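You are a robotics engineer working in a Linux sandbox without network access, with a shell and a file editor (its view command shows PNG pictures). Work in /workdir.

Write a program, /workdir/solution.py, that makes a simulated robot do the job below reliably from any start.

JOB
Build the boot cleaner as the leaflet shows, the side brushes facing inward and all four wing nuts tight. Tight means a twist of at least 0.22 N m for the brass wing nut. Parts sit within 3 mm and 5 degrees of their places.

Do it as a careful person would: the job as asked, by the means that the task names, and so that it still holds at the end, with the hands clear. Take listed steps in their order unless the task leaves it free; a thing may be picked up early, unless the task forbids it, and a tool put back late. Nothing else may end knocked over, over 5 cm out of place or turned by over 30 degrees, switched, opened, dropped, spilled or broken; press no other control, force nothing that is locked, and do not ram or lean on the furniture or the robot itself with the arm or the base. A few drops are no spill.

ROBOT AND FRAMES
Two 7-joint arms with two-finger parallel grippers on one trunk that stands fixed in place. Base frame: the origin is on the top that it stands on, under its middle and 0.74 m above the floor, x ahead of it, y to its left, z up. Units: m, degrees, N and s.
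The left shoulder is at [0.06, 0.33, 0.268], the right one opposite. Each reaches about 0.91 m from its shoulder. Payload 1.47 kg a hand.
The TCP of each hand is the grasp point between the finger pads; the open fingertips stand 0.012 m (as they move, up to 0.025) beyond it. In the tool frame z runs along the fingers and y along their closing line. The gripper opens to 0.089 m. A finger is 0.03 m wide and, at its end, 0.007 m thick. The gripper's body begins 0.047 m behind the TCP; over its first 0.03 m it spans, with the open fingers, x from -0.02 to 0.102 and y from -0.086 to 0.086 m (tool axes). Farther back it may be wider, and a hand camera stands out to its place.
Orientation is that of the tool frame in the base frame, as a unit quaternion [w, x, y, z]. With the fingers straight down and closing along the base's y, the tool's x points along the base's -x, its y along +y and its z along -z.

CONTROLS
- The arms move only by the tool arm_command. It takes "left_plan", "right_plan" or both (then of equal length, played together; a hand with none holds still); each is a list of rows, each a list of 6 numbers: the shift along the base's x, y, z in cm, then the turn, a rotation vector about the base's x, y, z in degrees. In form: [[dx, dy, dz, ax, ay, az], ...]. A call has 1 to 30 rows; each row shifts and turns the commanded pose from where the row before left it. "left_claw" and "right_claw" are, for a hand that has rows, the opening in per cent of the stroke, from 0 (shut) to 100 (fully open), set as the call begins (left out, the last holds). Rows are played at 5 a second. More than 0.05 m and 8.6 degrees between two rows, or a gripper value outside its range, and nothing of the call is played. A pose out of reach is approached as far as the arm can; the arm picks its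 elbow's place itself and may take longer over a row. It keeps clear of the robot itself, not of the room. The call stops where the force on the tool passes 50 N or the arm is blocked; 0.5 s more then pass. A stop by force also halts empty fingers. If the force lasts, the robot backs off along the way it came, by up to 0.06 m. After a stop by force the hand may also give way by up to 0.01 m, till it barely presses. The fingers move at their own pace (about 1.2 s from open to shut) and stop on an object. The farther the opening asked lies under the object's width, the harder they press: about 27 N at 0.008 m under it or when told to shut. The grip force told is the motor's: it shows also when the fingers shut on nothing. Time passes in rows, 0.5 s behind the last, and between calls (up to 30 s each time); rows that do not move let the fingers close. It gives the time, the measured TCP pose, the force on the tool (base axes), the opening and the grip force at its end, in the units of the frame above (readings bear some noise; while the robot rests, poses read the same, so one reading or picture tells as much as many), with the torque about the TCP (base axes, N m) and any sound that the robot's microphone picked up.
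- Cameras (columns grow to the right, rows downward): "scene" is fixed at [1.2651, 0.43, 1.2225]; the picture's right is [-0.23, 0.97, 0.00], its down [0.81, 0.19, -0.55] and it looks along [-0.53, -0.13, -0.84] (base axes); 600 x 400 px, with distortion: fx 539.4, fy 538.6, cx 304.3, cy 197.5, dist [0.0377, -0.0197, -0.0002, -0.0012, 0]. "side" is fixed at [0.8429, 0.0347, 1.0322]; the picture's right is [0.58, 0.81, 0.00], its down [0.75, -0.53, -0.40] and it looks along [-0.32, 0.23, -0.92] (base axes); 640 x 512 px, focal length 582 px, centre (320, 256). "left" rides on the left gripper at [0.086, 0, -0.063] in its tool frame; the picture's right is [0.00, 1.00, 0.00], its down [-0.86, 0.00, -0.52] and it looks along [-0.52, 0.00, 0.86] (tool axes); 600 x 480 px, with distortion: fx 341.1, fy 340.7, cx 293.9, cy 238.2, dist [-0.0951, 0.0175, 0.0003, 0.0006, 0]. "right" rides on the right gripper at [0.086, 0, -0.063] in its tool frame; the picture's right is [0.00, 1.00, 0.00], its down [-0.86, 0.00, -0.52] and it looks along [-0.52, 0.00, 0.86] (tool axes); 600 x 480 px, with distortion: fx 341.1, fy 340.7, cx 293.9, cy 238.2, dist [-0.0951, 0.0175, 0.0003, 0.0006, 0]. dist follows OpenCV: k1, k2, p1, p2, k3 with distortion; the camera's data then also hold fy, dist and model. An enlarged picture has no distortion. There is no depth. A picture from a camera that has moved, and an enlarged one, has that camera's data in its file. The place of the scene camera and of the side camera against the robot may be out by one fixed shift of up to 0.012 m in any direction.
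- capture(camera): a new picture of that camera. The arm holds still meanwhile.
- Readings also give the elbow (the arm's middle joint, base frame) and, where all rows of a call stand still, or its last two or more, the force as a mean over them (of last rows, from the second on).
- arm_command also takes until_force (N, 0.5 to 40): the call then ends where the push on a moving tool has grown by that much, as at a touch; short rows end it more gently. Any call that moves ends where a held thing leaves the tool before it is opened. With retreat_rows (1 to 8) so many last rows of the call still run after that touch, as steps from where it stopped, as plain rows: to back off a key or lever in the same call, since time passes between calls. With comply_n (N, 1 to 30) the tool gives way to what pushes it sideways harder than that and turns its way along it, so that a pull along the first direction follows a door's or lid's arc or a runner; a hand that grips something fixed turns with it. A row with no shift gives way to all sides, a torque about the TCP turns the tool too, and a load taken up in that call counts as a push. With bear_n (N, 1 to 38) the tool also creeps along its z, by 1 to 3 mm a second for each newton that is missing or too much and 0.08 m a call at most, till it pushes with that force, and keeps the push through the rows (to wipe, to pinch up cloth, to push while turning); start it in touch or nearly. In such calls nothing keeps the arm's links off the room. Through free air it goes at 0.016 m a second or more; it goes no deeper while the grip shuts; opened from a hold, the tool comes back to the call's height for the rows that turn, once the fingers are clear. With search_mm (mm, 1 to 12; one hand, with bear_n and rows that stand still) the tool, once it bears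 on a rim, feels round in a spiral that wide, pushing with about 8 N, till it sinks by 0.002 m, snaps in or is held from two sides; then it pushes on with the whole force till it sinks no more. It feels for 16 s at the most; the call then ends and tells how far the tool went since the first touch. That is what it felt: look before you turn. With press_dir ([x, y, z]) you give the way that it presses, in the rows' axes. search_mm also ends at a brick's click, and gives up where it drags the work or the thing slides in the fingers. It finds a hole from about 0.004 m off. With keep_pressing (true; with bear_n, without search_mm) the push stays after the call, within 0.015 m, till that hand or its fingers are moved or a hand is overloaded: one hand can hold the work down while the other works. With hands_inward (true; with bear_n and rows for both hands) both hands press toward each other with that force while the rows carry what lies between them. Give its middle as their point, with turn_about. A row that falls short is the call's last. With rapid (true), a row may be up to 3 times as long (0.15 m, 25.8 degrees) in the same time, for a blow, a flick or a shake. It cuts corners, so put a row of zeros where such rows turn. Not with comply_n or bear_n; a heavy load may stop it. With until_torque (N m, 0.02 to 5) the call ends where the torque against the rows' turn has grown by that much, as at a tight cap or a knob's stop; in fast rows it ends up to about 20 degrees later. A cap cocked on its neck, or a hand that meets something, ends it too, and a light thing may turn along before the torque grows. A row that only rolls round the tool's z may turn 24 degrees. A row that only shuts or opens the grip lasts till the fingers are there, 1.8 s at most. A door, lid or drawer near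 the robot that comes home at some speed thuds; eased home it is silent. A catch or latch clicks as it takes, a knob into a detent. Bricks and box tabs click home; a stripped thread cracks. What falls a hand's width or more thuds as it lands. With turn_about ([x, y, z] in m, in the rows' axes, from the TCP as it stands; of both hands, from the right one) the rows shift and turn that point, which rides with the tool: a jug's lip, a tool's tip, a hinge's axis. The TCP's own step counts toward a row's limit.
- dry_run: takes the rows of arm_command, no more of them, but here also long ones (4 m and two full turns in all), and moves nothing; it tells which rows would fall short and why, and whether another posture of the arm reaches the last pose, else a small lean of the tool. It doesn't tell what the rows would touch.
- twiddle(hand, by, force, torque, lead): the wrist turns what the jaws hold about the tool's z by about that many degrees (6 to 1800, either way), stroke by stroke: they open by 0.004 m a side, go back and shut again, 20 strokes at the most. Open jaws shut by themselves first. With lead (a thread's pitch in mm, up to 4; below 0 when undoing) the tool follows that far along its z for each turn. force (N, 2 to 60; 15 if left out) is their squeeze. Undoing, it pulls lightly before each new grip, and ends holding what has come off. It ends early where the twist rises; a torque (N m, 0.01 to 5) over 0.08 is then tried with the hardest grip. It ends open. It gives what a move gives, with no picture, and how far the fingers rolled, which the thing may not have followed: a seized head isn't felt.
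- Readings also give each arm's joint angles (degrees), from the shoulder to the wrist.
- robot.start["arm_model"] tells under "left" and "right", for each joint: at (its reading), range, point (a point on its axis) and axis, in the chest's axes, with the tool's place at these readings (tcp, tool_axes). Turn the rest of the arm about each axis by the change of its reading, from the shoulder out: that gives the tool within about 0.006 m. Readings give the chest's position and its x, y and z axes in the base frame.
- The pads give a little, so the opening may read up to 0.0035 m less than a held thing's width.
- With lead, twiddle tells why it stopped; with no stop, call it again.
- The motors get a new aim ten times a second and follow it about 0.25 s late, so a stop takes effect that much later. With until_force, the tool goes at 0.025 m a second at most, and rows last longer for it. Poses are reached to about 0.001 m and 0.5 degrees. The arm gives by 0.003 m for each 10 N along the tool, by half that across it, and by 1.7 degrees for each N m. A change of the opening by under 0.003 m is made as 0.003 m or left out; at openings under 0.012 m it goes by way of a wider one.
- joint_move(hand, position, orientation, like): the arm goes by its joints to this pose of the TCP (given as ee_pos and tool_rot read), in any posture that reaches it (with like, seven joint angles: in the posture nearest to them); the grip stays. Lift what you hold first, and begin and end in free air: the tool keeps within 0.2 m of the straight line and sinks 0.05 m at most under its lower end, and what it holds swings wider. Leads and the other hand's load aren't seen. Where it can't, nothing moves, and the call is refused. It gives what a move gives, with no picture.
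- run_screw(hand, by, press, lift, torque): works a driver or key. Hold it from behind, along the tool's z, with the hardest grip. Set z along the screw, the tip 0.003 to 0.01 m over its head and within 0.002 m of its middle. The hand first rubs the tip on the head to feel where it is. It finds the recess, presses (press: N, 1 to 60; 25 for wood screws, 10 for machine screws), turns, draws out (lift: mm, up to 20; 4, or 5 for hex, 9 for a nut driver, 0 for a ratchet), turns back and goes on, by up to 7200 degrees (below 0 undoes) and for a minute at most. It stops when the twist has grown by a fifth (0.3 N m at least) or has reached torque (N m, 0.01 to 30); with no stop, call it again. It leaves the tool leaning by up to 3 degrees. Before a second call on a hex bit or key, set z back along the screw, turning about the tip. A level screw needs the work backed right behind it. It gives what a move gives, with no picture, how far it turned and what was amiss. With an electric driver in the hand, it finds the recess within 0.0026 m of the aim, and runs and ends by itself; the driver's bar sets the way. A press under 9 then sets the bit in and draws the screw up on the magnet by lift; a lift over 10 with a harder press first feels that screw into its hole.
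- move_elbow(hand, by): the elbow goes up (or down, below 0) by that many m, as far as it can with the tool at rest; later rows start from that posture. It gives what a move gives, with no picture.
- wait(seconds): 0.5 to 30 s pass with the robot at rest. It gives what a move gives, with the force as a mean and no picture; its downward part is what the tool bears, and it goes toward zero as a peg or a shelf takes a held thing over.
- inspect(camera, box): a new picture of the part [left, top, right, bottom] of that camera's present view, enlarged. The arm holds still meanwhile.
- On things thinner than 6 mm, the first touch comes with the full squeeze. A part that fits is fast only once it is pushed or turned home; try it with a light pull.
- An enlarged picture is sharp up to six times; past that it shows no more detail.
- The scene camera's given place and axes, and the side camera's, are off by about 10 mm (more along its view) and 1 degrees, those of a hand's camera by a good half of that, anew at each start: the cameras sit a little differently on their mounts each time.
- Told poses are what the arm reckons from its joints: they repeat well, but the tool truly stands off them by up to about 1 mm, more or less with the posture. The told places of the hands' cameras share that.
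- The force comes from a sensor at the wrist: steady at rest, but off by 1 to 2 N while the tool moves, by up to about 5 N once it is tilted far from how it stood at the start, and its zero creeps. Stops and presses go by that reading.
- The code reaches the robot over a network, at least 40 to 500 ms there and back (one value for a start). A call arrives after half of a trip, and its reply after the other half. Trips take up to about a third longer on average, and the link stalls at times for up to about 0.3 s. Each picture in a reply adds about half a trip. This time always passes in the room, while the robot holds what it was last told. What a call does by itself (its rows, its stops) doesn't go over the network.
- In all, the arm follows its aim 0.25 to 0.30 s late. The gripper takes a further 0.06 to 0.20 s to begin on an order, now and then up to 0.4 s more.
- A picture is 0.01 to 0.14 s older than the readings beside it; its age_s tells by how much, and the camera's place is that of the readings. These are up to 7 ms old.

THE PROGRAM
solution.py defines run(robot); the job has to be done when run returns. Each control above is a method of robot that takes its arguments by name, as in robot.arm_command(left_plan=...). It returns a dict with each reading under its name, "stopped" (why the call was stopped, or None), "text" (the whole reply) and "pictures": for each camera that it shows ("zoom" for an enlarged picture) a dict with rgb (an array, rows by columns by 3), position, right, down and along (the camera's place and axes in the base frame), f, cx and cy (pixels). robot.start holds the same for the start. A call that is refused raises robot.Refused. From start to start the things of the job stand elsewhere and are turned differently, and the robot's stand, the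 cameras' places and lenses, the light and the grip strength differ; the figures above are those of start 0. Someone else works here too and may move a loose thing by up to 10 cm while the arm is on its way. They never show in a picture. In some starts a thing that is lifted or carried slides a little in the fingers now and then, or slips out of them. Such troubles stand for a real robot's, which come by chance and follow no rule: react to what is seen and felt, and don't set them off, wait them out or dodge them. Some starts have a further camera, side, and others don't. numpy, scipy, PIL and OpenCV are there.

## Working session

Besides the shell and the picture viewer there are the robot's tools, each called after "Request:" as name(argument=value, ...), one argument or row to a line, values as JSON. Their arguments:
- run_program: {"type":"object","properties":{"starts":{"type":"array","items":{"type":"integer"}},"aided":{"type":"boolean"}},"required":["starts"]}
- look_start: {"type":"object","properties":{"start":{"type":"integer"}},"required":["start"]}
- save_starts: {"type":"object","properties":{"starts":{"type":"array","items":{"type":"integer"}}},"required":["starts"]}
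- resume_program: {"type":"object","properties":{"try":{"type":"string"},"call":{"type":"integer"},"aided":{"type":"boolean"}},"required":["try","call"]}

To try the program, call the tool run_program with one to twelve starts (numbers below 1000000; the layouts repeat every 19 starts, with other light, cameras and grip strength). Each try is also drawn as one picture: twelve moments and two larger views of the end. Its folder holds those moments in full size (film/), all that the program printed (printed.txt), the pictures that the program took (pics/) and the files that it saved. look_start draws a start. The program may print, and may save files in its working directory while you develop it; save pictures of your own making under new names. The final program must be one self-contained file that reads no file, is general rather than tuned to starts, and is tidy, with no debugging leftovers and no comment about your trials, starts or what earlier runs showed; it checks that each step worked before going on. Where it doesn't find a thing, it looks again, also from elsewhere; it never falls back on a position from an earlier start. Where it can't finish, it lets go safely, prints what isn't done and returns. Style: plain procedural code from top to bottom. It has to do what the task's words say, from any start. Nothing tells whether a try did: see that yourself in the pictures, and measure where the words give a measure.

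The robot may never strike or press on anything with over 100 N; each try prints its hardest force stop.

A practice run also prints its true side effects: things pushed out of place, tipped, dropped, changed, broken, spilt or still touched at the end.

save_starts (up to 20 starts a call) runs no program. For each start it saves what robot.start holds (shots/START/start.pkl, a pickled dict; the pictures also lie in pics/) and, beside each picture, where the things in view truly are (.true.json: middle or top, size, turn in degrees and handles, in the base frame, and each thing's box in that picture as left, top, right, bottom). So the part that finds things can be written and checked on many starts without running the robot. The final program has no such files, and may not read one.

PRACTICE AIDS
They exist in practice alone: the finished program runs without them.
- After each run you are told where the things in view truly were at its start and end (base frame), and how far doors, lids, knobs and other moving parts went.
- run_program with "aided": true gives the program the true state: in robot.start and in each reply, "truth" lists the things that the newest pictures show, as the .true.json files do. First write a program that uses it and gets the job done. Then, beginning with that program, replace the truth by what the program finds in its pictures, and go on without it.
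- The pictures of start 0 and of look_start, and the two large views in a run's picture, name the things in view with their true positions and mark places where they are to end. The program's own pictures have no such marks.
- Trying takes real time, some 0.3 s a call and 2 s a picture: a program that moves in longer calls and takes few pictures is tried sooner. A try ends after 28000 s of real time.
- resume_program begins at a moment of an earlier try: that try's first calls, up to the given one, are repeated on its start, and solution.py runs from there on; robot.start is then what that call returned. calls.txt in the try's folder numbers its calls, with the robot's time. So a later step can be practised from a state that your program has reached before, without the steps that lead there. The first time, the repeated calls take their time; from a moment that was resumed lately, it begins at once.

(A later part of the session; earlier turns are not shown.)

```bash
cd /workdir && ls -la . src dev tmp | head -100 && wc -l src/*.py && cat dev/build.sh
```

```text
.:
total 100
drwxr-xr-x  9 agent agent  4096 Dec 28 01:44 .
drwxr-xr-x 22 root  root   4096 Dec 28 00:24 ..
drwxr-xr-x  2 agent agent  4096 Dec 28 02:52 dev
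drwxr-xr-x  2 agent agent  4096 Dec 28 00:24 pics
drwxr-xr-x 32 agent agent  4096 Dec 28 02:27 runs
drwxr-xr-x 21 agent agent  4096 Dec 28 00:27 shots
-rw-r--r--  1 agent agent 64103 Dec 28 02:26 solution.py
drwxr-xr-x  2 agent agent  4096 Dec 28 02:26 src
drwxr-xr-x  3 agent agent  4096 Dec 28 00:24 start0
drwxr-xr-x  4 agent agent  4096 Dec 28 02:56 tmp

dev:
total 56
drwxr-xr-x 2 agent agent 4096 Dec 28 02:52 .
drwxr-xr-x 9 agent agent 4096 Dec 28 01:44 ..
-rw-r--r-- 1 agent agent 4944 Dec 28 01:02 base.py
-rwxr-xr-x 1 agent agent  234 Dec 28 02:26 build.sh
-rw-r--r-- 1 agent agent 2266 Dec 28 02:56 data.py
-rw-r--r-- 1 agent agent 4047 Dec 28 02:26 hooks.py
-rw-r--r-- 1 agent agent 1406 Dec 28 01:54 lay.py
-rw-r--r-- 1 agent agent 1640 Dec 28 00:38 m1.py
-rw-r--r-- 1 agent agent 1771 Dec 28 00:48 m2.py
-rw-r--r-- 1 agent agent 2451 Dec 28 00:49 m3.py
-rw-r--r-- 1 agent agent 1751 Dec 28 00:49 m4.py
-rw-r--r-- 1 agent agent 1839 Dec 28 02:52 rl.py
-rw-r--r-- 1 agent agent 4040 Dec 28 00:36 tools.py

src:
total 80
drwxr-xr-x 2 agent agent  4096 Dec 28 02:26 .
drwxr-xr-x 9 agent agent  4096 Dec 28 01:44 ..
-rw-r--r-- 1 agent agent  2054 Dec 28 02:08 a_geom.py
-rw-r--r-- 1 agent agent  7860 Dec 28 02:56 b_model.py
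-rw-r--r-- 1 agent agent  3200 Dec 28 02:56 c_cam.py
-rw-r--r-- 1 agent agent  2732 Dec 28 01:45 d_move.py
-rw-r--r-- 1 agent agent  6064 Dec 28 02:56 e_see.py
-rw-r--r-- 1 agent agent 15425 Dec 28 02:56 f_find.py
-rw-r--r-- 1 agent agent 12063 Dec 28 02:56 g_plan.py
-rw-r--r-- 1 agent agent 11938 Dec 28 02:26 h_handle.py
-rw-r--r-- 1 agent agent  3363 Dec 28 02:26 i_nuts.py

tmp:
total 20832
drwxr-xr-x 4 agent agent    4096 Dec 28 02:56 .
drwxr-xr-x 9 agent agent    4096 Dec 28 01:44 ..
-rw-r--r-- 1 agent agent 1899462 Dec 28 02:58 a.png
-rw-r--r-- 1 agent agent 2002721 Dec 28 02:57 b.png
-rw-r--r-- 1 agent agent    3678 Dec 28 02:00 cal.pkl
-rw-r--r-- 1 agent agent     402 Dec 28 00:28 cat.py
-rw-r--r-- 1 agent agent 1618796 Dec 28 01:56 col.pkl
-rw-r--r-- 1 agent agent    2265 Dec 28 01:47 collect.py
-rw-r--r-- 1 agent agent     470 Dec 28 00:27 lay.py
-rw-r--r-- 1 agent agent 2325718 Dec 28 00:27 m_scene_0.png
-rw-r--r-- 1 agent agent 2350642 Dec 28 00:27 m_scene_12.png
-rw-r--r-- 1 agent agent  419374 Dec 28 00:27 m_scene_18.png
-rw-r--r-- 1 agent agent 2305869 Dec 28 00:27 m_scene_6.png
-rw-r--r-- 1 agent agent 2549576 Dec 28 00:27 m_side_0.png
-rw-r--r-- 1 agent agent 2557240 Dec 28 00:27 m_side_12.png
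-rw-r--r-- 1 agent agent  474916 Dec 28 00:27 m_side_18.png
-rw-r--r-- 1 agent agent 2665531 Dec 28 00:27 m_side_6.png
-rw-r--r-- 1 agent agent     655 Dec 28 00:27 mont.py
-rw-r--r-- 1 agent agent    5883 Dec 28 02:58 o1
-rw-r--r-- 1 agent agent    2968 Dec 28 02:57 o2
drwxr-xr-x 2 agent agent    4096 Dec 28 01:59 src_bak1
drwxr-xr-x 2 agent agent    4096 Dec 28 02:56 src_bak2
-rw-r--r-- 1 agent agent     316 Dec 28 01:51 t0.py
-rw-r--r-- 1 agent agent     638 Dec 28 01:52 t1.py
-rw-r--r-- 1 agent agent    2490 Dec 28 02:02 t10.py
-rw-r--r-- 1 agent agent    1043 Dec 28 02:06 t11.py
-rw-r--r-- 1 agent agent    2186 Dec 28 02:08 t12.py
-rw-r--r-- 1 agent agent    1297 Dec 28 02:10 t13.py
-rw-r--r-- 1 agent agent     832 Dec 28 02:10 t14.py
-rw-r--r-- 1 agent agent     738 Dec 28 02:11 t15.py
-rw-r--r-- 1 agent agent     822 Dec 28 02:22 t16.py
-rw-r--r-- 1 agent agent    1229 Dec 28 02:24 t17.py
-rw-r--r-- 1 agent agent    2071 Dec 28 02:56 t18.py
-rw-r--r-- 1 agent agent    2530 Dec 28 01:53 t2.py
-rw-r--r-- 1 agent agent    2668 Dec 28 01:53 t3.py
-rw-r--r-- 1 agent agent     880 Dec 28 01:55 t4.py
-rw-r--r-- 1 agent agent    3263 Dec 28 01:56 t5.py
-rw-r--r-- 1 agent agent    1397 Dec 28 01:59 t6.py
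-rw-r--r-- 1 agent agent     536 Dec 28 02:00 t7.py
-rw-r--r-- 1 agent agent    2113 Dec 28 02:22 t8.py
-rw-r--r-- 1 agent agent    1148 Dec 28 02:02 t9.py
-rw-r--r-- 1 agent agent    1121 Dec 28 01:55 t_cal.py
-rw-r--r-- 1 agent agent     755 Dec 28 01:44 t_plate.py
-rw-r--r-- 1 agent agent     317 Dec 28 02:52 v1.py
-rw-r--r-- 1 agent agent     643 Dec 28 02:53 v2.py
-rw-r--r-- 1 agent agent     332 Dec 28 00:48 x1.pkl
   82 src/a_geom.py
  137 src/b_model.py
   59 src/c_cam.py
   79 src/d_move.py
  116 src/e_see.py
  285 src/f_find.py
  239 src/g_plan.py
  298 src/h_handle.py
   79 src/i_nuts.py
 1374 total
#!/bin/bash
cd /workdir; cat src/*.py > solution.py
[ "$1" = final ] || cat dev/hooks.py >> solution.py
python -c "
import ast,sys; ast.parse(open('solution.py').read())"; python -m pyflakes solution.py 2>/dev/null; wc -l solution.py
```

```bash
cd /workdir && cat src/a_geom.py src/b_model.py src/c_cam.py
```

```text
"""Builds the boot cleaner with the left arm, guided by its hand camera."""
import functools
import itertools

import cv2
import numpy as np
from scipy.optimize import minimize
from scipy.spatial import ConvexHull
from scipy.spatial.transform import Rotation

X, Y, UP = np.eye(3)
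S = {}  # what the program knows: the robot, its last readings, the plate, the parts


# ---------------------------------------------------------------- poses (4 x 4 matrices)

def spin(vector):
    """Rotation matrix of a rotation vector in degrees."""
    return cv2.Rodrigues(np.radians(np.array(vector, float)))[0]


def spin_of(matrix):
    return np.degrees(Rotation.from_matrix(matrix[:3, :3]).as_rotvec())


def frame(place=(0, 0, 0), turn=np.eye(3)):
    pose = np.eye(4)
    pose[:3, :3], pose[:3, 3] = turn, place
    return pose


def flat(place, yaw=0.0):
    return frame(place, spin(UP * yaw))


def inverse(pose):
    return frame(-pose[:3, 3] @ pose[:3, :3], pose[:3, :3].T)


def apply(pose, points):
    return np.asarray(points) @ pose[:3, :3].T + pose[:3, 3]


def raised(pose, height):
    return frame(UP * height) @ pose


def at_height(pose, z):
    return raised(pose, z - pose[2, 3])


def nudged(pose, change):
    """The pose shifted (mm) and turned (degrees) along its own axes."""
    return pose @ frame(np.array(change[:3]) / 1000, spin(change[3:]))


def wrap(angle):
    return (angle + 180) % 360 - 180


def heading(vector):
    return np.degrees(np.arctan2(vector[1], vector[0]))


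def toward(yaw):
    return spin(UP * yaw)[:, 0]


def lean_of(pose):
    return np.degrees(np.arccos(np.clip(pose[2, 2], -1, 1)))


def fingers_down(yaw, tilt=0.0):
    """Tool orientation with the camera's side toward yaw; tilt lifts that side."""
    return spin(UP * yaw) @ np.diag([1.0, -1.0, -1.0]) @ spin(Y * tilt)


def swing_and_yaw(pose):
    axis = np.cross(-UP, pose[:3, 2])
    size = np.linalg.norm(axis)
    swing = axis / max(size, 1e-9) * np.degrees(np.arctan2(size, -pose[2, 2]))
    return swing, heading(spin(-swing) @ pose[:3, 0])


# ---------------------------------------------------------------- shapes (mm in, m out)

RING = np.array([toward(yaw) for yaw in range(0, 360, 15)])
BALL = np.vstack([RING * np.cos(angle) - UP * np.sin(angle) for angle in np.radians(range(0, 90, 20))])
CUBE = np.array(list(itertools.product((-1, 1), repeat=3)))
SPHERE = np.array([toward(137.508 * n) * np.sqrt(1 - z * z) + UP * z for n, z in enumerate(np.linspace(-1, 1, 700))])
COLOURS = ["wood", "brown", "black", "green", "brass", "steel"]


def solid(corners, colour):
    """A convex piece with points along its edges: place, direction, two face normals, crease."""
    corners = np.array(corners, float) / 1000
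    hull, edges = ConvexHull(corners), []
    for i, k in itertools.product(range(len(hull.simplices)), range(3)):
        j = hull.neighbors[i, k]
        one, other = hull.equations[[i, j], :3]
        if j > i and one @ other < 0.9999:
            a, b = corners[np.delete(hull.simplices[i], k)]
            length = np.linalg.norm(b - a)
            count = int(length / 0.003) + 1
            edges += [[*(a + (b - a) * (n + 0.5) / count), *((b - a) / length), *one, *other, one @ other < 0.7]
                      for n in range(count)]
    low, high = corners.min(0), corners.max(0)
    return {"corners": corners, "colour": colour, "edges": np.array(edges),
            "planes": np.unique(hull.equations.round(6), axis=0), "box": np.r_[high + low, high - low] / 2}


def block(xs, ys, zs, colour=None):
    return solid(list(itertools.product(xs, ys, zs)), colour)


def peg(x, y, profile, colour):
    return solid(np.vstack([RING * radius + [x, y, z] for radius, z in profile]), colour)


def skin_of(piece, area):
    """Points spread over a piece's faces, one to each area: place, normal, colour."""
    hull = ConvexHull(piece["corners"])
    a, b, c = piece["corners"][hull.simplices].transpose(1, 0, 2)
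    ends = np.cumsum(np.linalg.norm(np.cross(b - a, c - a), axis=1) / 2 / area)
    numbers = np.arange(0.5, ends[-1])
    faces = np.searchsorted(ends, numbers)
    s, t = np.outer([0.7549, 0.5698], numbers)[..., None] % 1
    s, t = np.where(s + t > 1, [1 - s, 1 - t], [s, t])
    return np.c_[a[faces] + s * (b - a)[faces] + t * (c - a)[faces], hull.equations[faces, :3],
                 np.full(len(faces), COLOURS.index(piece["colour"]))]


def shape(solids, mark="steel", holes=(), bore=5, rests=()):
    """A kind of part: its pieces, the colour it is known by, its holes and its other ways of lying."""
    edges = [piece["edges"] for piece in solids if piece["colour"] not in ("brown", "black")]
    area = sum(ConvexHull(piece["corners"]).area for piece in solids) / 500
    skin = np.vstack([skin_of(piece, area) for piece in solids])
    for x in holes:
        skin = skin[np.hypot(1000 * skin[:, 0] - x, 1000 * skin[:, 1]) > bore]
        edges += [np.c_[(RING * bore + [x, 0, z]) / 1000, np.cross(UP, RING), np.tile([0, 0, side] * 2 + [1], (24, 1))]
                  for z, side in ((0, -1), (1000 * solids[0]["corners"][:, 2].max(), 1))]
    corners = np.vstack([piece["corners"] for piece in solids])
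    return {"solids": solids, "mark": mark, "edges": np.vstack(edges), "skin": skin, "area": area, "corners": corners,
            "middle": (corners.min(0) + corners.max(0)) / 2, "rests": [(0, 0, 0), *rests]}


STROKE = 0.0888
BOARD_Z, PLATE_Z, STUD_Z = 0.009, 0.017, 0.129
PLATE_HALF = np.array([0.1358, 0.08])
BOARD = (-0.421, 0.421, -0.1955, 0.127)
STUDS = [(u, v) for u in (-118, 118) for v in (-50, 50)]
WING = [(8, 2.7), (17.8, 6.4), (20.2, 18), (19.4, 20.4), (16, 21.3), (13, 21), (8, 11.2)]

# Each part's frame lies at the middle of its underside, z up; its usual grip closes along y.
KINDS = {
    "sole brush": shape([block((-75, 75), (-15, 15), (0, 18), "wood"), block((-55, 55), (-13, 13), (18, 42), "brown")],
                        "brown", (-64, 64), 4, [(90, 0, 0), (180, 0, 0)]),
    "sleeve": shape([peg(0, 0, [(11, 0), (11, 50)], "steel")], "steel", (0,), 5, [(0, 90, 0)]),
    "side brush": shape([block((-75, 75), (-12, 12), (0, 40), "wood"), block((-68, 68), (12, 40), (5, 35), "black")],
                        "black", (-50, 50), 5, [(90, 0, 0), (-90, 0, 0)]),
    "top rail": shape([block((-75, 75), (-12, 12), (0, 9), "green")], "green", (-50, 50)),
    "wing nut": shape([peg(0, 0, [(8.3, 0), (8.3, 11.2)], "brass")]
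                      + [solid([[x, side * y, z] for x in (-2, 2) for y, z in WING], "brass") for side in (-1, 1)],
                      "brass", rests=[(0, 90, 0), (0, 123, 0)]),
    "plate": shape([block((-135.8, 135.8), (-80, 80), (-8, 0), "steel")]
                   + [peg(u, v, [(3.9, 0), (3.9, 111.2), (3, 112.2)], "steel") for u, v in STUDS]),
}

# Of the plate's edges only the studs and the stretches of its top rim between the jig's corners show well.
U, V, Z = np.abs(KINDS["plate"]["edges"][:, :3].T)
KINDS["plate"]["edges"] = KINDS["plate"]["edges"][(Z > 0.009) | ((Z < 1e-5) & ((U < 0.1) | (V < 0.042)))]

# What stands fixed round the plate, in its frame: the board, the jig, the pins, the rails' risers and a rag.
FURNITURE = ([block(1000 * np.array(BOARD[:2]), 1000 * np.array(BOARD[2:]), (-17, -8)),
              block((-145, 145), (-89, 89), (-8, 0)), block((450, 620), (-160, 130), (-17, 30))]
             + [block((u - 3, u + 3), (v - 3, v + 3), (0, 12)) for u in (-75, -25, 25, 75) for v in (-64, 64)]
             + [block((367 * side, 404 * side), (v - 5, v + 5), (-8, -1)) for side in (-1, 1) for v in (-30, 60)])

# point: where the pads take a part (mm); depth: how far below that the fingertips go; shifts: how far beside it
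# they may go; turns: its symmetries; lean: from how far it falls upright; drop: how far it may slide home by itself;
# lead: how far it goes down its pins or studs.
HANDLING = {
    "sole brush": {"point": (0, 0, 12), "depth": 7, "shifts": (0, 15, -15, 30, -30, 45, -45), "turns": (0, 180),
                   "lean": 36, "drop": 0.002, "lead": 0.012},
    "sleeve": {"point": (0, 0, 25), "depth": 13, "shifts": (0, 6, -6), "turns": range(0, 360, 15),
               "lean": 12, "drop": 0.028, "lead": 0.112},
    "side brush": {"point": (0, 14, 20), "depth": 12, "shifts": (0, 15, -15, 30, -30), "turns": (0,),
                   "lean": 20, "drop": 0.002, "lead": 0.062},
    "top rail": {"point": (0, 0, 6), "depth": 5.5, "shifts": (0, 12, -12, 24, -24), "turns": (0, 180),
                 "lean": 30, "drop": 0.003, "lead": 0.022},
    "wing nut": {"point": (0, 0, 18), "depth": 9, "shifts": (0, 4, -4, 7, -7, 10, -10), "turns": (0,),
                 "lean": 22, "drop": 0, "lead": 0.013},
}

# The leaflet's steps: each part's seats on the plate as u, v, height (mm) and yaw.
STEPS = {
    "sole brush": [(u, 0, 0, 90) for u in (-25, 25, -75, 75)],
    "sleeve": [(u, v, 0, 0) for u, v in STUDS],
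    "side brush": [(-118, 0, 50, -90), (118, 0, 50, 90)],
    "top rail": [(-118, 0, 90, 90), (118, 0, 90, 90)],
    "wing nut": [(u, v, 99, 0) for u, v in STUDS],
}


def tip_length(width):
    """How far the fingertips stand beyond the TCP at an opening."""
    return np.sqrt(0.055 ** 2 - (0.035465 - (STROKE - width) / 2) ** 2) - 0.030039


def hand_boxes(width):
    """Boxes (middle, half size) round the fingers, the gripper's body and its camera."""
    y, tip = 500 * width, 1000 * tip_length(width)
    spans = [((-15, 15), sorted((side * y, side * (y + thick))), (tip - back, tip - front))
             for side in (-1, 1) for thick, back, front in ((7, 16, 0), (13, 37, 16), (26, 52, 37), (42, 100, 52))]
    spans += [((-22, 22), (-50, 50), (-90, -58)), ((-40, 40), (-52, 52), (-200, -85)),
              ((-55, -20), (-22, 22), (-135, -82)), ((30, 95), (-12, 12), (-130, -75)),
              ((62, 110), (-24, 24), (-88, -40))]
    spans = np.array(spans) / 1000
    return np.c_[spans.mean(2), np.diff(spans)[..., 0] / 2]


# ---------------------------------------------------------------- cameras

def prepared(picture):
    """A picture without distortion, with the camera's pose and smoothed logarithmic tones."""
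    lens = np.array([[picture["f"], 0, picture["cx"]], [0, picture.get("fy", picture["f"]), picture["cy"]], [0, 0, 1]])
    grid = cv2.initUndistortRectifyMap(lens, np.array(picture.get("dist", np.zeros(5)), float), None, lens,
                                       picture["rgb"].shape[1::-1], cv2.CV_32FC2)[0]
    rgb = sample(picture["rgb"].astype(np.float32), grid)
    tones = np.log(cv2.GaussianBlur(rgb, (0, 0), 0.7) + 15)
    left, _, right = np.linalg.svd(np.column_stack([picture[k] for k in ("right", "down", "along")]))
    told = frame(picture["position"], left @ right)
    return {"lens": lens, "told": told, "pose": nudged(told, S["mount"]), "tool": tool(), "opening": opening(),
            "tones": tones, "warmth": tones @ np.float32([2, 1, -2])}


def project(picture, points, camera=None):
    local = apply(inverse(picture["pose"] if camera is None else camera), points)
    flattened = np.clip(local[..., :2] / np.maximum(local[..., 2:], 0.005), -20, 20)
    return flattened @ picture["lens"][:2, :2] + picture["lens"][:2, 2]


def on_plane(picture, pixels, z):
    """Where the rays through pixels meet a level plane."""
    rays = np.insert(np.array(pixels, float), 2, 1, axis=-1) @ (picture["pose"][:3, :3] @ np.linalg.inv(picture["lens"])).T
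    eye = picture["pose"][:3, 3]
    return eye + rays * ((z - eye[2]) / np.minimum(rays[..., 2:], -0.05))


def in_view(picture, pixels, margin=4):
    return np.all((pixels > margin) & (pixels < np.array(picture["warmth"].shape[::-1]) - margin), axis=-1)


def sample(image, pixels):
    pixels = np.asarray(pixels, np.float32)
    grid = pixels.reshape(1, -1, 2) if pixels.ndim == 2 else pixels
    values = cv2.remap(image, grid, None, cv2.INTER_LINEAR, borderMode=cv2.BORDER_REPLICATE)
    return values[0] if pixels.ndim == 2 else values


def spot_plate(picture):
    """Rough pose of the base plate: a dark, bluish rectangle of the right size on bright wood."""
    warmth = picture["warmth"]
    best, found = 0.3, None
    for level in np.arange(warmth.min(), warmth.max(), 0.06):
        mask = cv2.morphologyEx((warmth < level).astype(np.uint8), cv2.MORPH_OPEN, np.ones((5, 5)))
        for contour in cv2.findContours(mask, cv2.RETR_LIST, cv2.CHAIN_APPROX_SIMPLE)[0]:
            if cv2.contourArea(contour) < 1200:
                continue
            rim = on_plane(picture, contour[:, 0], PLATE_Z)[:, :2].astype(np.float32)
            middle, size, yaw = cv2.minAreaRect(rim)
            misfit = np.abs(np.sort(size)[::-1] / (2 * PLATE_HALF[:2]) - 1).sum()
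            misfit += 1 - cv2.contourArea(rim) / max(size[0] * size[1], 1e-6)
            pose = flat([*middle, PLATE_Z], yaw + 90 * (size[1] > size[0]))
            around = apply(pose, [[u, v, 0] for u in (-0.06, 0, 0.06) for v in (-0.1, 0.1)])
            if misfit < best and np.median(sample(warmth, project(picture, around))) > level + 0.2:
                best, found = misfit, pose if pose[0, 0] > 0 else pose @ flat((0, 0, 0), 180)
    return found
```

```bash
cd /workdir && cat src/d_move.py src/e_see.py src/f_find.py
```

```text
# ---------------------------------------------------------------- moving the arm

def call(control, **arguments):
    reply = getattr(S["robot"], control)(**arguments)
    if "left_ee_pos" in reply:
        S["reply"] = reply
    return reply


def tool(hand="left"):
    w, x, y, z = S["reply"][hand + "_tool_rot"]
    return frame(S["reply"][hand + "_ee_pos"], Rotation.from_quat([x, y, z, w]).as_matrix())


def opening():
    return S["reply"]["left_opening"]


def claw(width):
    return float(np.clip(100 * width / STROKE, 0, 100))


def azimuth(pose):
    return heading(pose[:3, 3] - S["shoulder"])


def between(start, goal, fractions, wrist=0.0):
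    """Poses on the way; the yaw goes the way round that the last joint allows."""
    swing0, yaw0 = swing_and_yaw(start)
    swing1, yaw1 = swing_and_yaw(goal)
    yaw0 = azimuth(start) + wrist + wrap(yaw0 - azimuth(start) - wrist)
    yaw1 = yaw0 + wrap(yaw1 - yaw0)
    if abs(yaw1 - yaw0) > 15:
        yaw1 = azimuth(goal) + wrap(yaw1 - azimuth(goal))
    return [frame(start[:3, 3] + t * (goal[:3, 3] - start[:3, 3]),
                  spin(swing0 + t * (swing1 - swing0)) @ fingers_down(yaw0 + t * (yaw1 - yaw0)))
            for t in fractions]


def rows_through(poses):
    return [np.r_[100 * (b[:3, 3] - a[:3, 3]), spin_of(b @ inverse(a))].tolist()
            for a, b in zip(poses, poses[1:])]


def glide(goal, width=None, gently=False, **options):
    """Moves the tool straight to a pose; tells whether nothing stopped it."""
    start, wrist = tool(), S["reply"]["left_joint angles"][6]
    probe = np.array(rows_through(between(start, goal, np.linspace(0, 1, 13), wrist)))
    count = max(np.linalg.norm(probe[:, :3], axis=1).max() / 4.5, np.linalg.norm(probe[:, 3:], axis=1).max() / 8.2) * 12
    steps = np.ones(int(count) + 1)
    if gently:
        steps = np.r_[0.15, 0.3, 0.5, 0.75, steps, 0.5]
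    rows = rows_through(between(start, goal, np.r_[0, np.cumsum(steps)] / steps.sum(), wrist))
    if width is not None:
        options["left_claw"] = claw(width)
    for first in range(0, len(rows), 30):
        if call("arm_command", left_plan=rows[first:first + 30], **options)["stopped"]:
            return False
    return True


def grip(width):
    call("arm_command", left_plan=[[0.0] * 6], left_claw=claw(width))


def raise_elbow():
    if abs(S["reply"]["left_joint angles"][2]) > 15:
        try:
            call("move_elbow", hand="left", by=0.2)
        except S["robot"].Refused:
            pass


def park_right_arm():
    shift = (np.array([0.35, -0.28, 0.36]) - tool("right")[:3, 3]) * 100
    count = int(np.linalg.norm(shift) / 4.5) + 1
    call("arm_command", right_plan=[[*(shift / count).tolist(), 0.0, 0.0, 0.0]] * count)


# ---------------------------------------------------------------- fitting shapes to edges in pictures

def unhidden(points, eye, blockers):
    """Which points the eye sees past convex blockers, each given as (pose, planes)."""
    seen = np.ones(len(points), bool)
    for pose, planes in blockers:
        back = inverse(pose)
        at_eye = planes[:, :3] @ apply(back, eye) + planes[:, 3] + 0.0003
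        at_point = apply(back, points) @ planes[:, :3].T + planes[:, 3] + 0.0003
        crossing = at_eye / np.where(at_eye == at_point, 1e-12, at_eye - at_point)
        enters = np.where(at_point < at_eye, crossing, 0).max(1)
        leaves = np.where(at_point >= at_eye, crossing, 1).min(1)
        seen &= np.maximum(enters, 0) >= np.minimum(leaves, 1)
    return seen


def box_planes(box):
    return np.c_[np.vstack([np.eye(3), -np.eye(3)]), np.r_[-box[:3] - box[3:], box[:3] - box[3:]]]


def blockers_of(things):
    return [(pose, piece["planes"]) for kind, pose in things for piece in KINDS[kind]["solids"]]


def fingers_in(picture):
    return [(picture["tool"], box_planes(box)) for box in hand_boxes(picture["opening"])[:8]]


def outlining(edges, eye):
    """Which edge points lie on a crease that faces the eye, or on the outline."""
    sight = eye - edges[:, :3]
    one, other = (sight * edges[:, 6:9]).sum(1) > 0, (sight * edges[:, 9:12]).sum(1) > 0
    return np.where(edges[:, 12] > 0, one | other, one ^ other)


def visible_edges(picture, kind, pose, others=()):
    """The hard edges of a part that the picture shows, in the part's frame."""
    edges, eye = KINDS[kind]["edges"], picture["pose"][:3, 3]
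    edges = edges[outlining(edges, apply(inverse(pose), eye))]
    edges = edges[in_view(picture, project(picture, apply(pose, edges[:, :3])))]
    return edges[unhidden(apply(pose, edges[:, :3]), eye, blockers_of([(kind, pose), *others]) + fingers_in(picture))]


def edge_pixels(picture, edges, pose):
    """Pixels of edge points, their normals in the picture, and the pixels per mm there."""
    points = apply(pose, edges[:, :3])
    pixels = project(picture, points)
    along = project(picture, apply(pose, edges[:, :3] + 1e-4 * edges[:, 3:6])) - pixels
    normals = along[:, ::-1] * [1, -1] / (np.linalg.norm(along, axis=1)[:, None] + 1e-9)
    return pixels, normals, picture["lens"][0, 0] / 1000 / np.linalg.norm(points - picture["pose"][:3, 3], axis=1)


def strongest_steps(image, pixels, normals, reach, rising=False):
    """Along each normal, the offset of the strongest step in the image, and its strength."""
    offsets = np.arange(-reach - 1.5, reach + 1.6, 0.5)
    line = pixels[:, None] + normals[:, None] * offsets[:, None]
    across = (normals[:, ::-1] * [1, -1])[:, None]
    profile = sum(sample(image, line + k * across) for k in (-1.5, 0, 1.5)) / 3
    steps = profile[:, 4:] - profile[:, :-4]
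    steps = steps if rising else np.linalg.norm(steps, axis=2)
    offsets = offsets[2:-2]
    peak = (steps * np.exp(-0.5 * (offsets / reach) ** 2))[:, 1:-1].argmax(1) + 1
    before, top, after = (steps[np.arange(len(pixels)), peak + k] for k in (-1, 0, 1))
    shift = 0.25 * (before - after) / np.minimum(before - 2 * top + after, -1e-6)
    return offsets[peak] + np.clip(shift, -0.5, 0.5), top * (top >= np.maximum(before, after))


def fit_edges(pictures, kind, pose, axes, give, reaches, others=(), mount_give=np.zeros(6)):
    """Moves a part till its edges lie on those in the pictures.

    give tells how freely it may shift (mm) and turn (degrees) along the given axes, mount_give how
    freely the camera's mount may. Returns the pose and the share of its edges that were found.
    """
    pivot = frame(apply(pose, KINDS[kind]["solids"][0]["box"][:3]), axes[:3, :3])
    give, first_mount = np.r_[give, mount_give], S["mount"]
    free, change, share = np.flatnonzero(give), np.zeros(12), 0.0

    def placed(values):
        return nudged(pivot, values[:6]) @ inverse(pivot) @ pose

    def misfit(values):
        return np.concatenate([
            ((project(p, apply(placed(values), points), nudged(p["told"], first_mount + values[6:])) - found)
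             * normals).sum(1) / scale for p, points, found, normals, scale, _ in matches])

    for reach in reaches:
        matches, now = [], placed(change)
        for picture in pictures:
            picture["pose"] = nudged(picture["told"], first_mount + change[6:])
            edges = visible_edges(picture, kind, now, others)
            outline = kind == "plate" and reach > 3
            if outline:
                edges = edges[edges[:, 2] < 0.001]
            if len(edges) < 8:
                continue
            pixels, normals, scale = edge_pixels(picture, edges, now)
            normals *= np.sign(((pixels - project(picture, now[:3, 3])) * normals).sum(1) + 1e-9)[:, None]
            offsets, strength = strongest_steps(picture["warmth" if outline else "tones"], pixels, normals,
                                                max(1.5, reach * np.median(scale)), outline)
            matches.append((picture, edges[:, :3], pixels + normals * offsets[:, None], normals, scale, strength))
        if not matches:
            return pose, 0.0
        clear = np.clip(np.concatenate([match[5] for match in matches]) / 0.08 - 0.3, 0, 1)
        for _ in range(3):
            errors = misfit(change)
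            slopes = np.column_stack([(misfit(change + 0.02 * np.eye(12)[k]) - errors) / 0.02 for k in free])
            weights = clear / (1 + (errors / max(0.2, reach / 3)) ** 2) * 150 * len(matches) / len(errors)
            change[free] -= np.linalg.solve(slopes.T * weights @ slopes + np.diag(give[free] ** -2.0),
                                            slopes.T * weights @ errors + change[free] / give[free] ** 2)
        share = np.mean(clear * (np.abs(misfit(change)) < np.maximum(0.5, 0.7 / np.concatenate([m[4] for m in matches]))))
    S["mount"] = first_mount + change[6:]
    for picture in pictures:
        picture["pose"] = nudged(picture["told"], S["mount"])
    return placed(change), share


# ---------------------------------------------------------------- judging poses by colours and lines

WEIGHTS = np.float32([0.4, 1, 1, 1, 1, 1])  # how much each of the COLOURS counts
LINE_WIDTH = 0.004  # a matching line counts like a matching strip of colour this wide


def above(values, level, softness):
    return np.clip((values - level) / (2 * softness) + 0.5, 0, 1)


def blurred(image, width):
    return cv2.GaussianBlur(image, (0, 0), width)


def morphed(image, how, size):
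    return cv2.morphologyEx(image, how, np.ones((int(size) | 1,) * 2))


def fill(image, pixels, value):
    cv2.fillConvexPoly(image, cv2.convexHull((pixels * 16).astype(np.int32)), value, shift=4)


def cover(picture, pieces, grow):
    """Mask of the pixels that convex pieces, each given by its corners, cover."""
    mask = np.zeros(picture["warmth"].shape, np.uint8)
    for corners in pieces:
        if apply(inverse(picture["pose"]), corners)[:, 2].max() > 0.01:
            fill(mask, project(picture, corners), 1)
    return morphed(mask, cv2.MORPH_DILATE, 2 * grow) > 0


def wood_tone(picture):
    """The tone of the board beside the plate: all colours are judged against it."""
    spots = [[u, v, -0.008] for u in np.arange(-0.3, 0.3, 0.005) for v in np.arange(-0.19, -0.09, 0.005)]
    tones = sample(picture["tones"], project(picture, apply(S["plate"], spots)))
    usual = np.median(tones, 0)
    tones = tones[np.abs(tones - usual).max(1) < 0.35]
    unclipped = tones[tones[:, 0] <= max(np.log(263), np.percentile(tones[:, 0], 3))]
    return usual[1] + np.median(unclipped - unclipped[:, 1:2], 0)


def colour_evidence(tones, mm):
    """For each pixel and colour, from 1 (surely that) to -1 (surely not); glare leaves it open."""
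    light, blue = tones[..., 1], tones[..., 2]
    red, yellow = blurred(tones[..., 0] - light, 0.8), blurred(light - blue, 0.8)
    gold, glint = yellow - 1.2 * red, morphed(blue, cv2.MORPH_TOPHAT, 30 * mm)
    rough = blurred(morphed(light, cv2.MORPH_CLOSE, 11) - morphed(light, cv2.MORPH_OPEN, 11), 2)
    bristly = above(rough, 0.12, 0.05) * above(-morphed(blurred(light, 1), cv2.MORPH_OPEN, 5), 0.7, 0.15)
    brown = bristly * (1 + above(red, 0.05, 0.03)) / 2
    black = bristly * (1 + above(-red, -0.05, 0.03) * above(-yellow, 0.03, 0.04)) / 2
    brass = above(gold, 0.16, 0.06) * above(red, -0.15, 0.05) * above(yellow, 0.12, 0.05)
    shine = above(morphed(light, cv2.MORPH_TOPHAT, 9 * mm), 0.25, 0.1) * morphed(brass, cv2.MORPH_CLOSE, 8 * mm)
    glare = above(blue, 0.15, 0.08) * above(morphed(light, cv2.MORPH_TOPHAT, 18 * mm), 0.25, 0.08)
    glare *= morphed(morphed(brass, cv2.MORPH_OPEN, 2 * mm), cv2.MORPH_DILATE, 26 * mm)
    brass = np.max([brass, shine, 0.9 * glare], 0)
    steel = above(-yellow, 0.08, 0.04) * above(light, -0.5, 0.15) * above(glint, 0.2, 0.1)
    steel *= np.maximum(above(-gold, -0.02, 0.03), above(light, 0.05, 0.1))
    pale = 0.4 * above(blue, -0.05, 0.1) * above(-yellow, 0.05, 0.05)
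    wood = np.maximum(above(yellow, 0.06, 0.07) * (1 - bristly) * (1 - brass), pale)
    green = np.maximum(above(yellow - red, 0.22, 0.07) * above(-red, 0.17, 0.05), pale)
    return 2 * np.dstack([wood, brown, black, green, brass, steel]) - 1


def line_evidence(tones):
    """For each pixel, how clearly a line passes and which way, as a vector at twice its angle."""
    dx, dy = (cv2.Sobel(tones, -1, *order, scale=1 / 8) for order in ((1, 0), (0, 1)))
    power = blurred((dx * dx + dy * dy).sum(2), 3) + 0.018 ** 2
    lines = blurred(np.dstack([(dy * dy - dx * dx).sum(2), -2 * (dx * dy).sum(2)]), 0.8) / power[..., None]
    lines /= np.maximum(np.linalg.norm(lines, axis=2, keepdims=True), 1.5)
    return 0.6 * lines + 0.8 * blurred(lines, 4)


def add_evidence(picture, distance=None):
    """Adds the evidence for colours and lines, for things at about that distance."""
    mm = picture["lens"][0, 0] / (distance or max(picture["pose"][2, 3] - 0.04, 0.1)) / 1000
    fingers = [apply(picture["tool"], box[:3] + box[3:] * CUBE) for box in hand_boxes(picture["opening"])[:8]]
    picture["clear"] = np.pad(~cover(picture, fingers, 1)[2:-2, 2:-2], 2).astype(np.float32)
    picture["colours"] = colour_evidence(picture["tones"] - S["wood"], mm) * picture["clear"][..., None]
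    picture["lines"] = line_evidence(picture["tones"]) * picture["clear"][..., None]
    return picture


def without(picture, things):
    """A copy of the picture in which these things' own colours count for nothing else."""
    colours = picture["colours"].copy()
    for number, colour in enumerate(COLOURS):
        pieces = [apply(pose, piece["corners"]) for kind, pose in things for piece in KINDS[kind]["solids"][kind == "plate":]
                  if colour in (piece["colour"], "wood")]
        taken = cover(picture, pieces, 2)
        colours[taken, number] = np.minimum(colours[taken, number], -0.1)
    return dict(picture, colours=colours)


@functools.lru_cache(None)
def aspects(kind):
    """A part's thinned edges and, for each direction in SPHERE, how much of each skin point and edge point shows."""
    model, blockers, shown, drawn = KINDS[kind], blockers_of([(kind, np.eye(4))]), [], []
    skin, edges = model["skin"], model["edges"][::1 + (len(model["edges"]) > 300)]
    lengths = np.where(edges[:, 12] > 0, 0.0022, 0.003) * len(model["edges"]) / len(edges)
    for direction in SPHERE:
        eye = model["middle"] + 0.2 * direction
        shown.append(model["area"] * np.maximum(skin[:, 3:6] @ direction, 0) * unhidden(skin[:, :3], eye, blockers))
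        drawn.append(LINE_WIDTH * lengths * np.linalg.norm(np.cross(edges[:, 3:6], direction), axis=1)
                     * outlining(edges, eye) * unhidden(edges[:, :3], eye, blockers))
    return edges, np.float32(shown), np.float32(drawn)


def matches(picture, kind, poses):
    """For each pose, in pixels: the evidence for its colours and for its lines, and how much of each is in view."""
    model, (edges, shown, drawn) = KINDS[kind], aspects(kind)
    skin, local = model["skin"], inverse(picture["pose"]) @ poses
    sight = -np.einsum("nji,nj->ni", local[:, :3, :3], local[:, :3, 3]) - model["middle"]
    aspect = (sight @ SPHERE.T).argmax(1)
    scale = (picture["lens"][0, 0] / np.maximum(local[:, 2, :3] @ model["middle"] + local[:, 2, 3], 0.04)) ** 2
    points = np.insert(np.vstack([skin[:, :3], edges[:, :3], edges[:, :3] + 0.001 * edges[:, 3:6]]), 3, 1, axis=1)
    rays = np.float32(picture["lens"] @ local[:, :3]) @ np.float32(points.T)
    pixels = (rays[:, :2] / np.maximum(rays[:, 2:], 0.005)).transpose(0, 2, 1)
    spots, starts, ends = np.split(pixels, [len(skin), len(skin) + len(edges)], axis=1)
    areas = shown[aspect] * WEIGHTS[skin[:, 6].astype(int)]
    if kind == "sleeve":
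        areas *= above(poses[:, 2, :3] @ skin[:, 3:6].T, 0.6, 0.2)
    colours = 0
    for number in np.unique(skin[:, 6]).astype(int):
        own = skin[:, 6] == number
        colours += (sample(picture["colours"][..., number], spots[:, own]) * areas[:, own]).sum(1)
    dx, dy = (ends - starts).transpose(2, 0, 1)
    found = sample(picture["lines"], starts)
    found = (found[..., 0] * (dx * dx - dy * dy) + 2 * found[..., 1] * dx * dy) / (dx * dx + dy * dy + 1e-9)
    return scale * np.array([colours, (found * drawn[aspect]).sum(1), (sample(picture["clear"], spots) * areas).sum(1),
                             (sample(picture["clear"], starts) * drawn[aspect]).sum(1)])


def merit(pictures, kind, poses, place):
    """How much of the pictures each pose explains, in square millimetres at the distance of a place."""
    return sum(matches(picture, kind, poses)[:2].sum(0) / len(pictures)
               * (1000 * apply(inverse(picture["pose"]), place)[2] / picture["lens"][0, 0]) ** 2 for picture in pictures)


def clarity(picture, kind, pose):
    """From -1 to 1: how surely the picture shows a part's colours there, and how surely its lines."""
    sums = matches(picture, kind, pose[None])[:, 0]
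    return sums[:2] / (sums[2:] + 30)


def middle_of(kind, pose):
    return apply(pose, KINDS[kind]["middle"])


def climb(pictures, kind, pose, spread, axes=np.eye(4), rounds=10, crowd=120):
    """Searches round a pose, by about spread (mm, degrees) along the given axes, for the one of most merit."""
    pivot, free = frame(middle_of(kind, pose), axes[:3, :3]), np.flatnonzero(spread)
    chance, mean, scatter = np.random.default_rng(0), np.zeros(len(free)), np.eye(len(free))
    for _ in range(rounds):
        tries = np.vstack([mean, chance.multivariate_normal(mean, scatter, crowd)])
        changes, moves = np.zeros((len(tries), 6)), np.tile(np.eye(4), (len(tries), 1, 1))
        changes[:, free] = tries * np.array(spread)[free]
        moves[:, :3, :3] = Rotation.from_rotvec(changes[:, 3:], degrees=True).as_matrix()
        moves[:, :3, 3] = changes[:, :3] / 1000
        poses = pivot @ moves @ inverse(pivot) @ pose
        merits = merit(pictures, kind, poses, pivot[:3, 3])
        elite = tries[np.argsort(-merits)[:crowd // 8]]
        scatter = 0.25 * scatter + 0.75 * (elite - mean).T @ (elite - mean) / len(elite)
        mean = elite.mean(0)
    return poses[merits.argmax()]


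# ---------------------------------------------------------------- finding the parts

def ground_at(points):
    """Height of the bench, the board or the plate under points."""
    u, v, _ = apply(inverse(S["plate"]), points).T
    board = BOARD_Z * ((BOARD[0] < u) & (u < BOARD[1]) & (BOARD[2] < v) & (v < BOARD[3]))
    return np.where((np.abs(u) < PLATE_HALF[0]) & (np.abs(v) < PLATE_HALF[1]), PLATE_Z, board)


def on_bench(points):
    u, v, _ = apply(inverse(S["plate"]), points).T
    return (np.abs(u) < 0.55) & (-0.26 < v) & (v < np.where(np.abs(u) < 0.27, 0.16, 0.25))


def laid(kind, turn, place, ground):
    """The pose of a part so turned, with its middle over a place and its lowest point on the ground."""
    pose = frame((0, 0, 0), turn)
    return frame([*(place - middle_of(kind, pose))[:2], ground - apply(pose, KINDS[kind]["corners"])[:, 2].min()], turn)


def known(but=None):
    """Kind and pose of everything whose place is known."""
    return [("plate", S["plate"])] + [(part["kind"], part["pose"]) for part in S["fitted"] + S["loose"] if part is not but]


def resting_poses(picture, kind, pixels):
    """For each way of resting, poses at all yaws that put the part at these pixels."""
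    groups = []
    for rest in KINDS[kind]["rests"]:
        standing = kind == "sleeve" and not any(rest)
        shapes = np.array([laid(kind, spin(UP * yaw) @ spin(rest), np.zeros(3), 0) for yaw in range(0, 1 if standing else 360, 12)])
        height = middle_of(kind, shapes[0])[2] * (2 if standing else 1)
        ground = ground_at(on_plane(picture, pixels, height + BOARD_Z))[:, None]
        poses = np.repeat(shapes[None], len(pixels), 0)
        poses[..., :3, 3] += (on_plane(picture, pixels, height + ground) - UP * height)[:, None]
        groups.append(poses.reshape(-1, 4, 4))
    return groups


def best_of(pictures, kind, poses):
    """Of some resting poses, the one that fits best; lifted or tipped if it then fits clearly better."""
    size = 40 * np.ptp(KINDS[kind]["corners"], axis=0).max()
    poses = [climb(pictures, kind, pose, [size, size, 0, 0, 0, 6], rounds=7, crowd=64) for pose in poses]
    place = middle_of(kind, poses[0])
    merits = merit(pictures, kind, np.array(poses), place) * [1.03 if lean_of(pose) < 45 else 1 for pose in poses]
    best = poses[merits.argmax()]
    if len(pictures) > 1 or size > 5:
        free = [climb(pictures, kind, raised(poses[number], 0.003), [3, 3, 6, 10, 10, 5], rounds=14)
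                for number in np.argsort(-merits)[:2]]
        gains = merit(pictures, kind, np.array(free), place) - merits.max()
        S["gain"] = gains.max() / abs(merits.max())
        if gains.max() > 0.08 * abs(merits.max()):
            return free[gains.argmax()]
    return best


def parts_in(picture, kind, colour):
    """The poses of the parts of a kind that show by this colour in the picture and aren't known yet."""
    picture, found = without(picture, known()), []
    mm = picture["lens"][0, 0] / picture["pose"][2, 3] / 1000
    step = round(mm * (3 if kind in ("sleeve", "wing nut") else 6))
    marks = blurred(picture["colours"][..., COLOURS.index(colour)], step / 2)[::step, ::step]
    pixels = np.argwhere(marks > 0.1)[:, ::-1] * step
    pixels = pixels[on_bench(on_plane(picture, pixels, 0.02))]
    pixels = pixels[::len(pixels) // 300 + 1]
    if not len(pixels):
        return []
    groups = resting_poses(picture, kind, pixels)
    hopes = [matches(picture, kind, poses)[:2].sum(0) for poses in groups]
    for _ in range(8):
        first = np.argmax([hope.max() for hope in hopes])
        if hopes[first].max() < 60 * mm ** 2:
            break
        spot = project(picture, middle_of(kind, groups[first][hopes[first].argmax()]))
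        spots = [project(picture, poses[:, :3, :3] @ KINDS[kind]["middle"] + poses[:, :3, 3]) for poses in groups]
        near = [np.linalg.norm(others - spot, axis=1) < 20 * mm for others in spots]
        pose = best_of([picture], kind, [poses[close][hope[close].argmax()] for poses, hope, close in zip(groups, hopes, near) if close.any()])
        whole = in_view(picture, project(picture, apply(pose, KINDS[kind]["corners"]))).mean() > 0.9
        colours, lines = clarity(picture, kind, pose)
        S["dbg"].append((kind, colour, pose, colours, lines, whole))
        if colours > 0.15 and lines > 0.3:
            found += [pose] * int(whole)
            picture = without(picture, [(kind, pose)])
        for poses, hope, close in zip(groups, hopes, near):
            hope[close] = -1
            again = np.argsort(-hope)[:min(1500, (hope > 0).sum())]
            hope[:] = -1
            if len(again):
                hope[again] = matches(picture, kind, poses[again])[:2].sum(0)
    return found


def in_sight(picture, part):
    """Whether nothing keeps the picture from showing a part where it is thought to be."""
    points = apply(part["pose"], KINDS[part["kind"]]["edges"][::4, :3])
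    blockers = blockers_of(known(part)) + fingers_in(picture)
    return (in_view(picture, project(picture, points), 8).all()
            and unhidden(points + UP * 0.002, picture["pose"][:3, 3], blockers).mean() > 0.7)


def take_stock(picture):
    """Brings the list of loose parts up to date: what lies under the camera is found afresh."""
    S["loose"] = [part for part in S["loose"] if not in_sight(picture, part) or (
        np.linalg.norm((part["pose"] - picture["pose"])[:2, 3]) > 0.1 and clarity(picture, part["kind"], part["pose"]).min() > 0.1)]
    for kind, colour in [(kind, KINDS[kind]["mark"]) for kind in STEPS] + [("sole brush", "wood"), ("side brush", "wood")]:
        if open_seats(kind):
            S["loose"] += [{"kind": kind, "pose": pose} for pose in parts_in(picture, kind, colour)]
    map_heights()


def located(pictures, part):
    """A part's exact pose, from several close views."""
    kind, pose = part["kind"], part["pose"]
    pictures = [without(picture, known(part)) for picture in pictures]
    groups = resting_poses(pictures[0], kind, project(pictures[0], middle_of(kind, pose)) + 6 * np.vstack([RING[::4], 0 * X])[:, :2])
    pose = best_of(pictures, kind, [pose] + [poses[merit(pictures, kind, poses, pose[:3, 3]).argmax()] for poses in groups])
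    return pose
```

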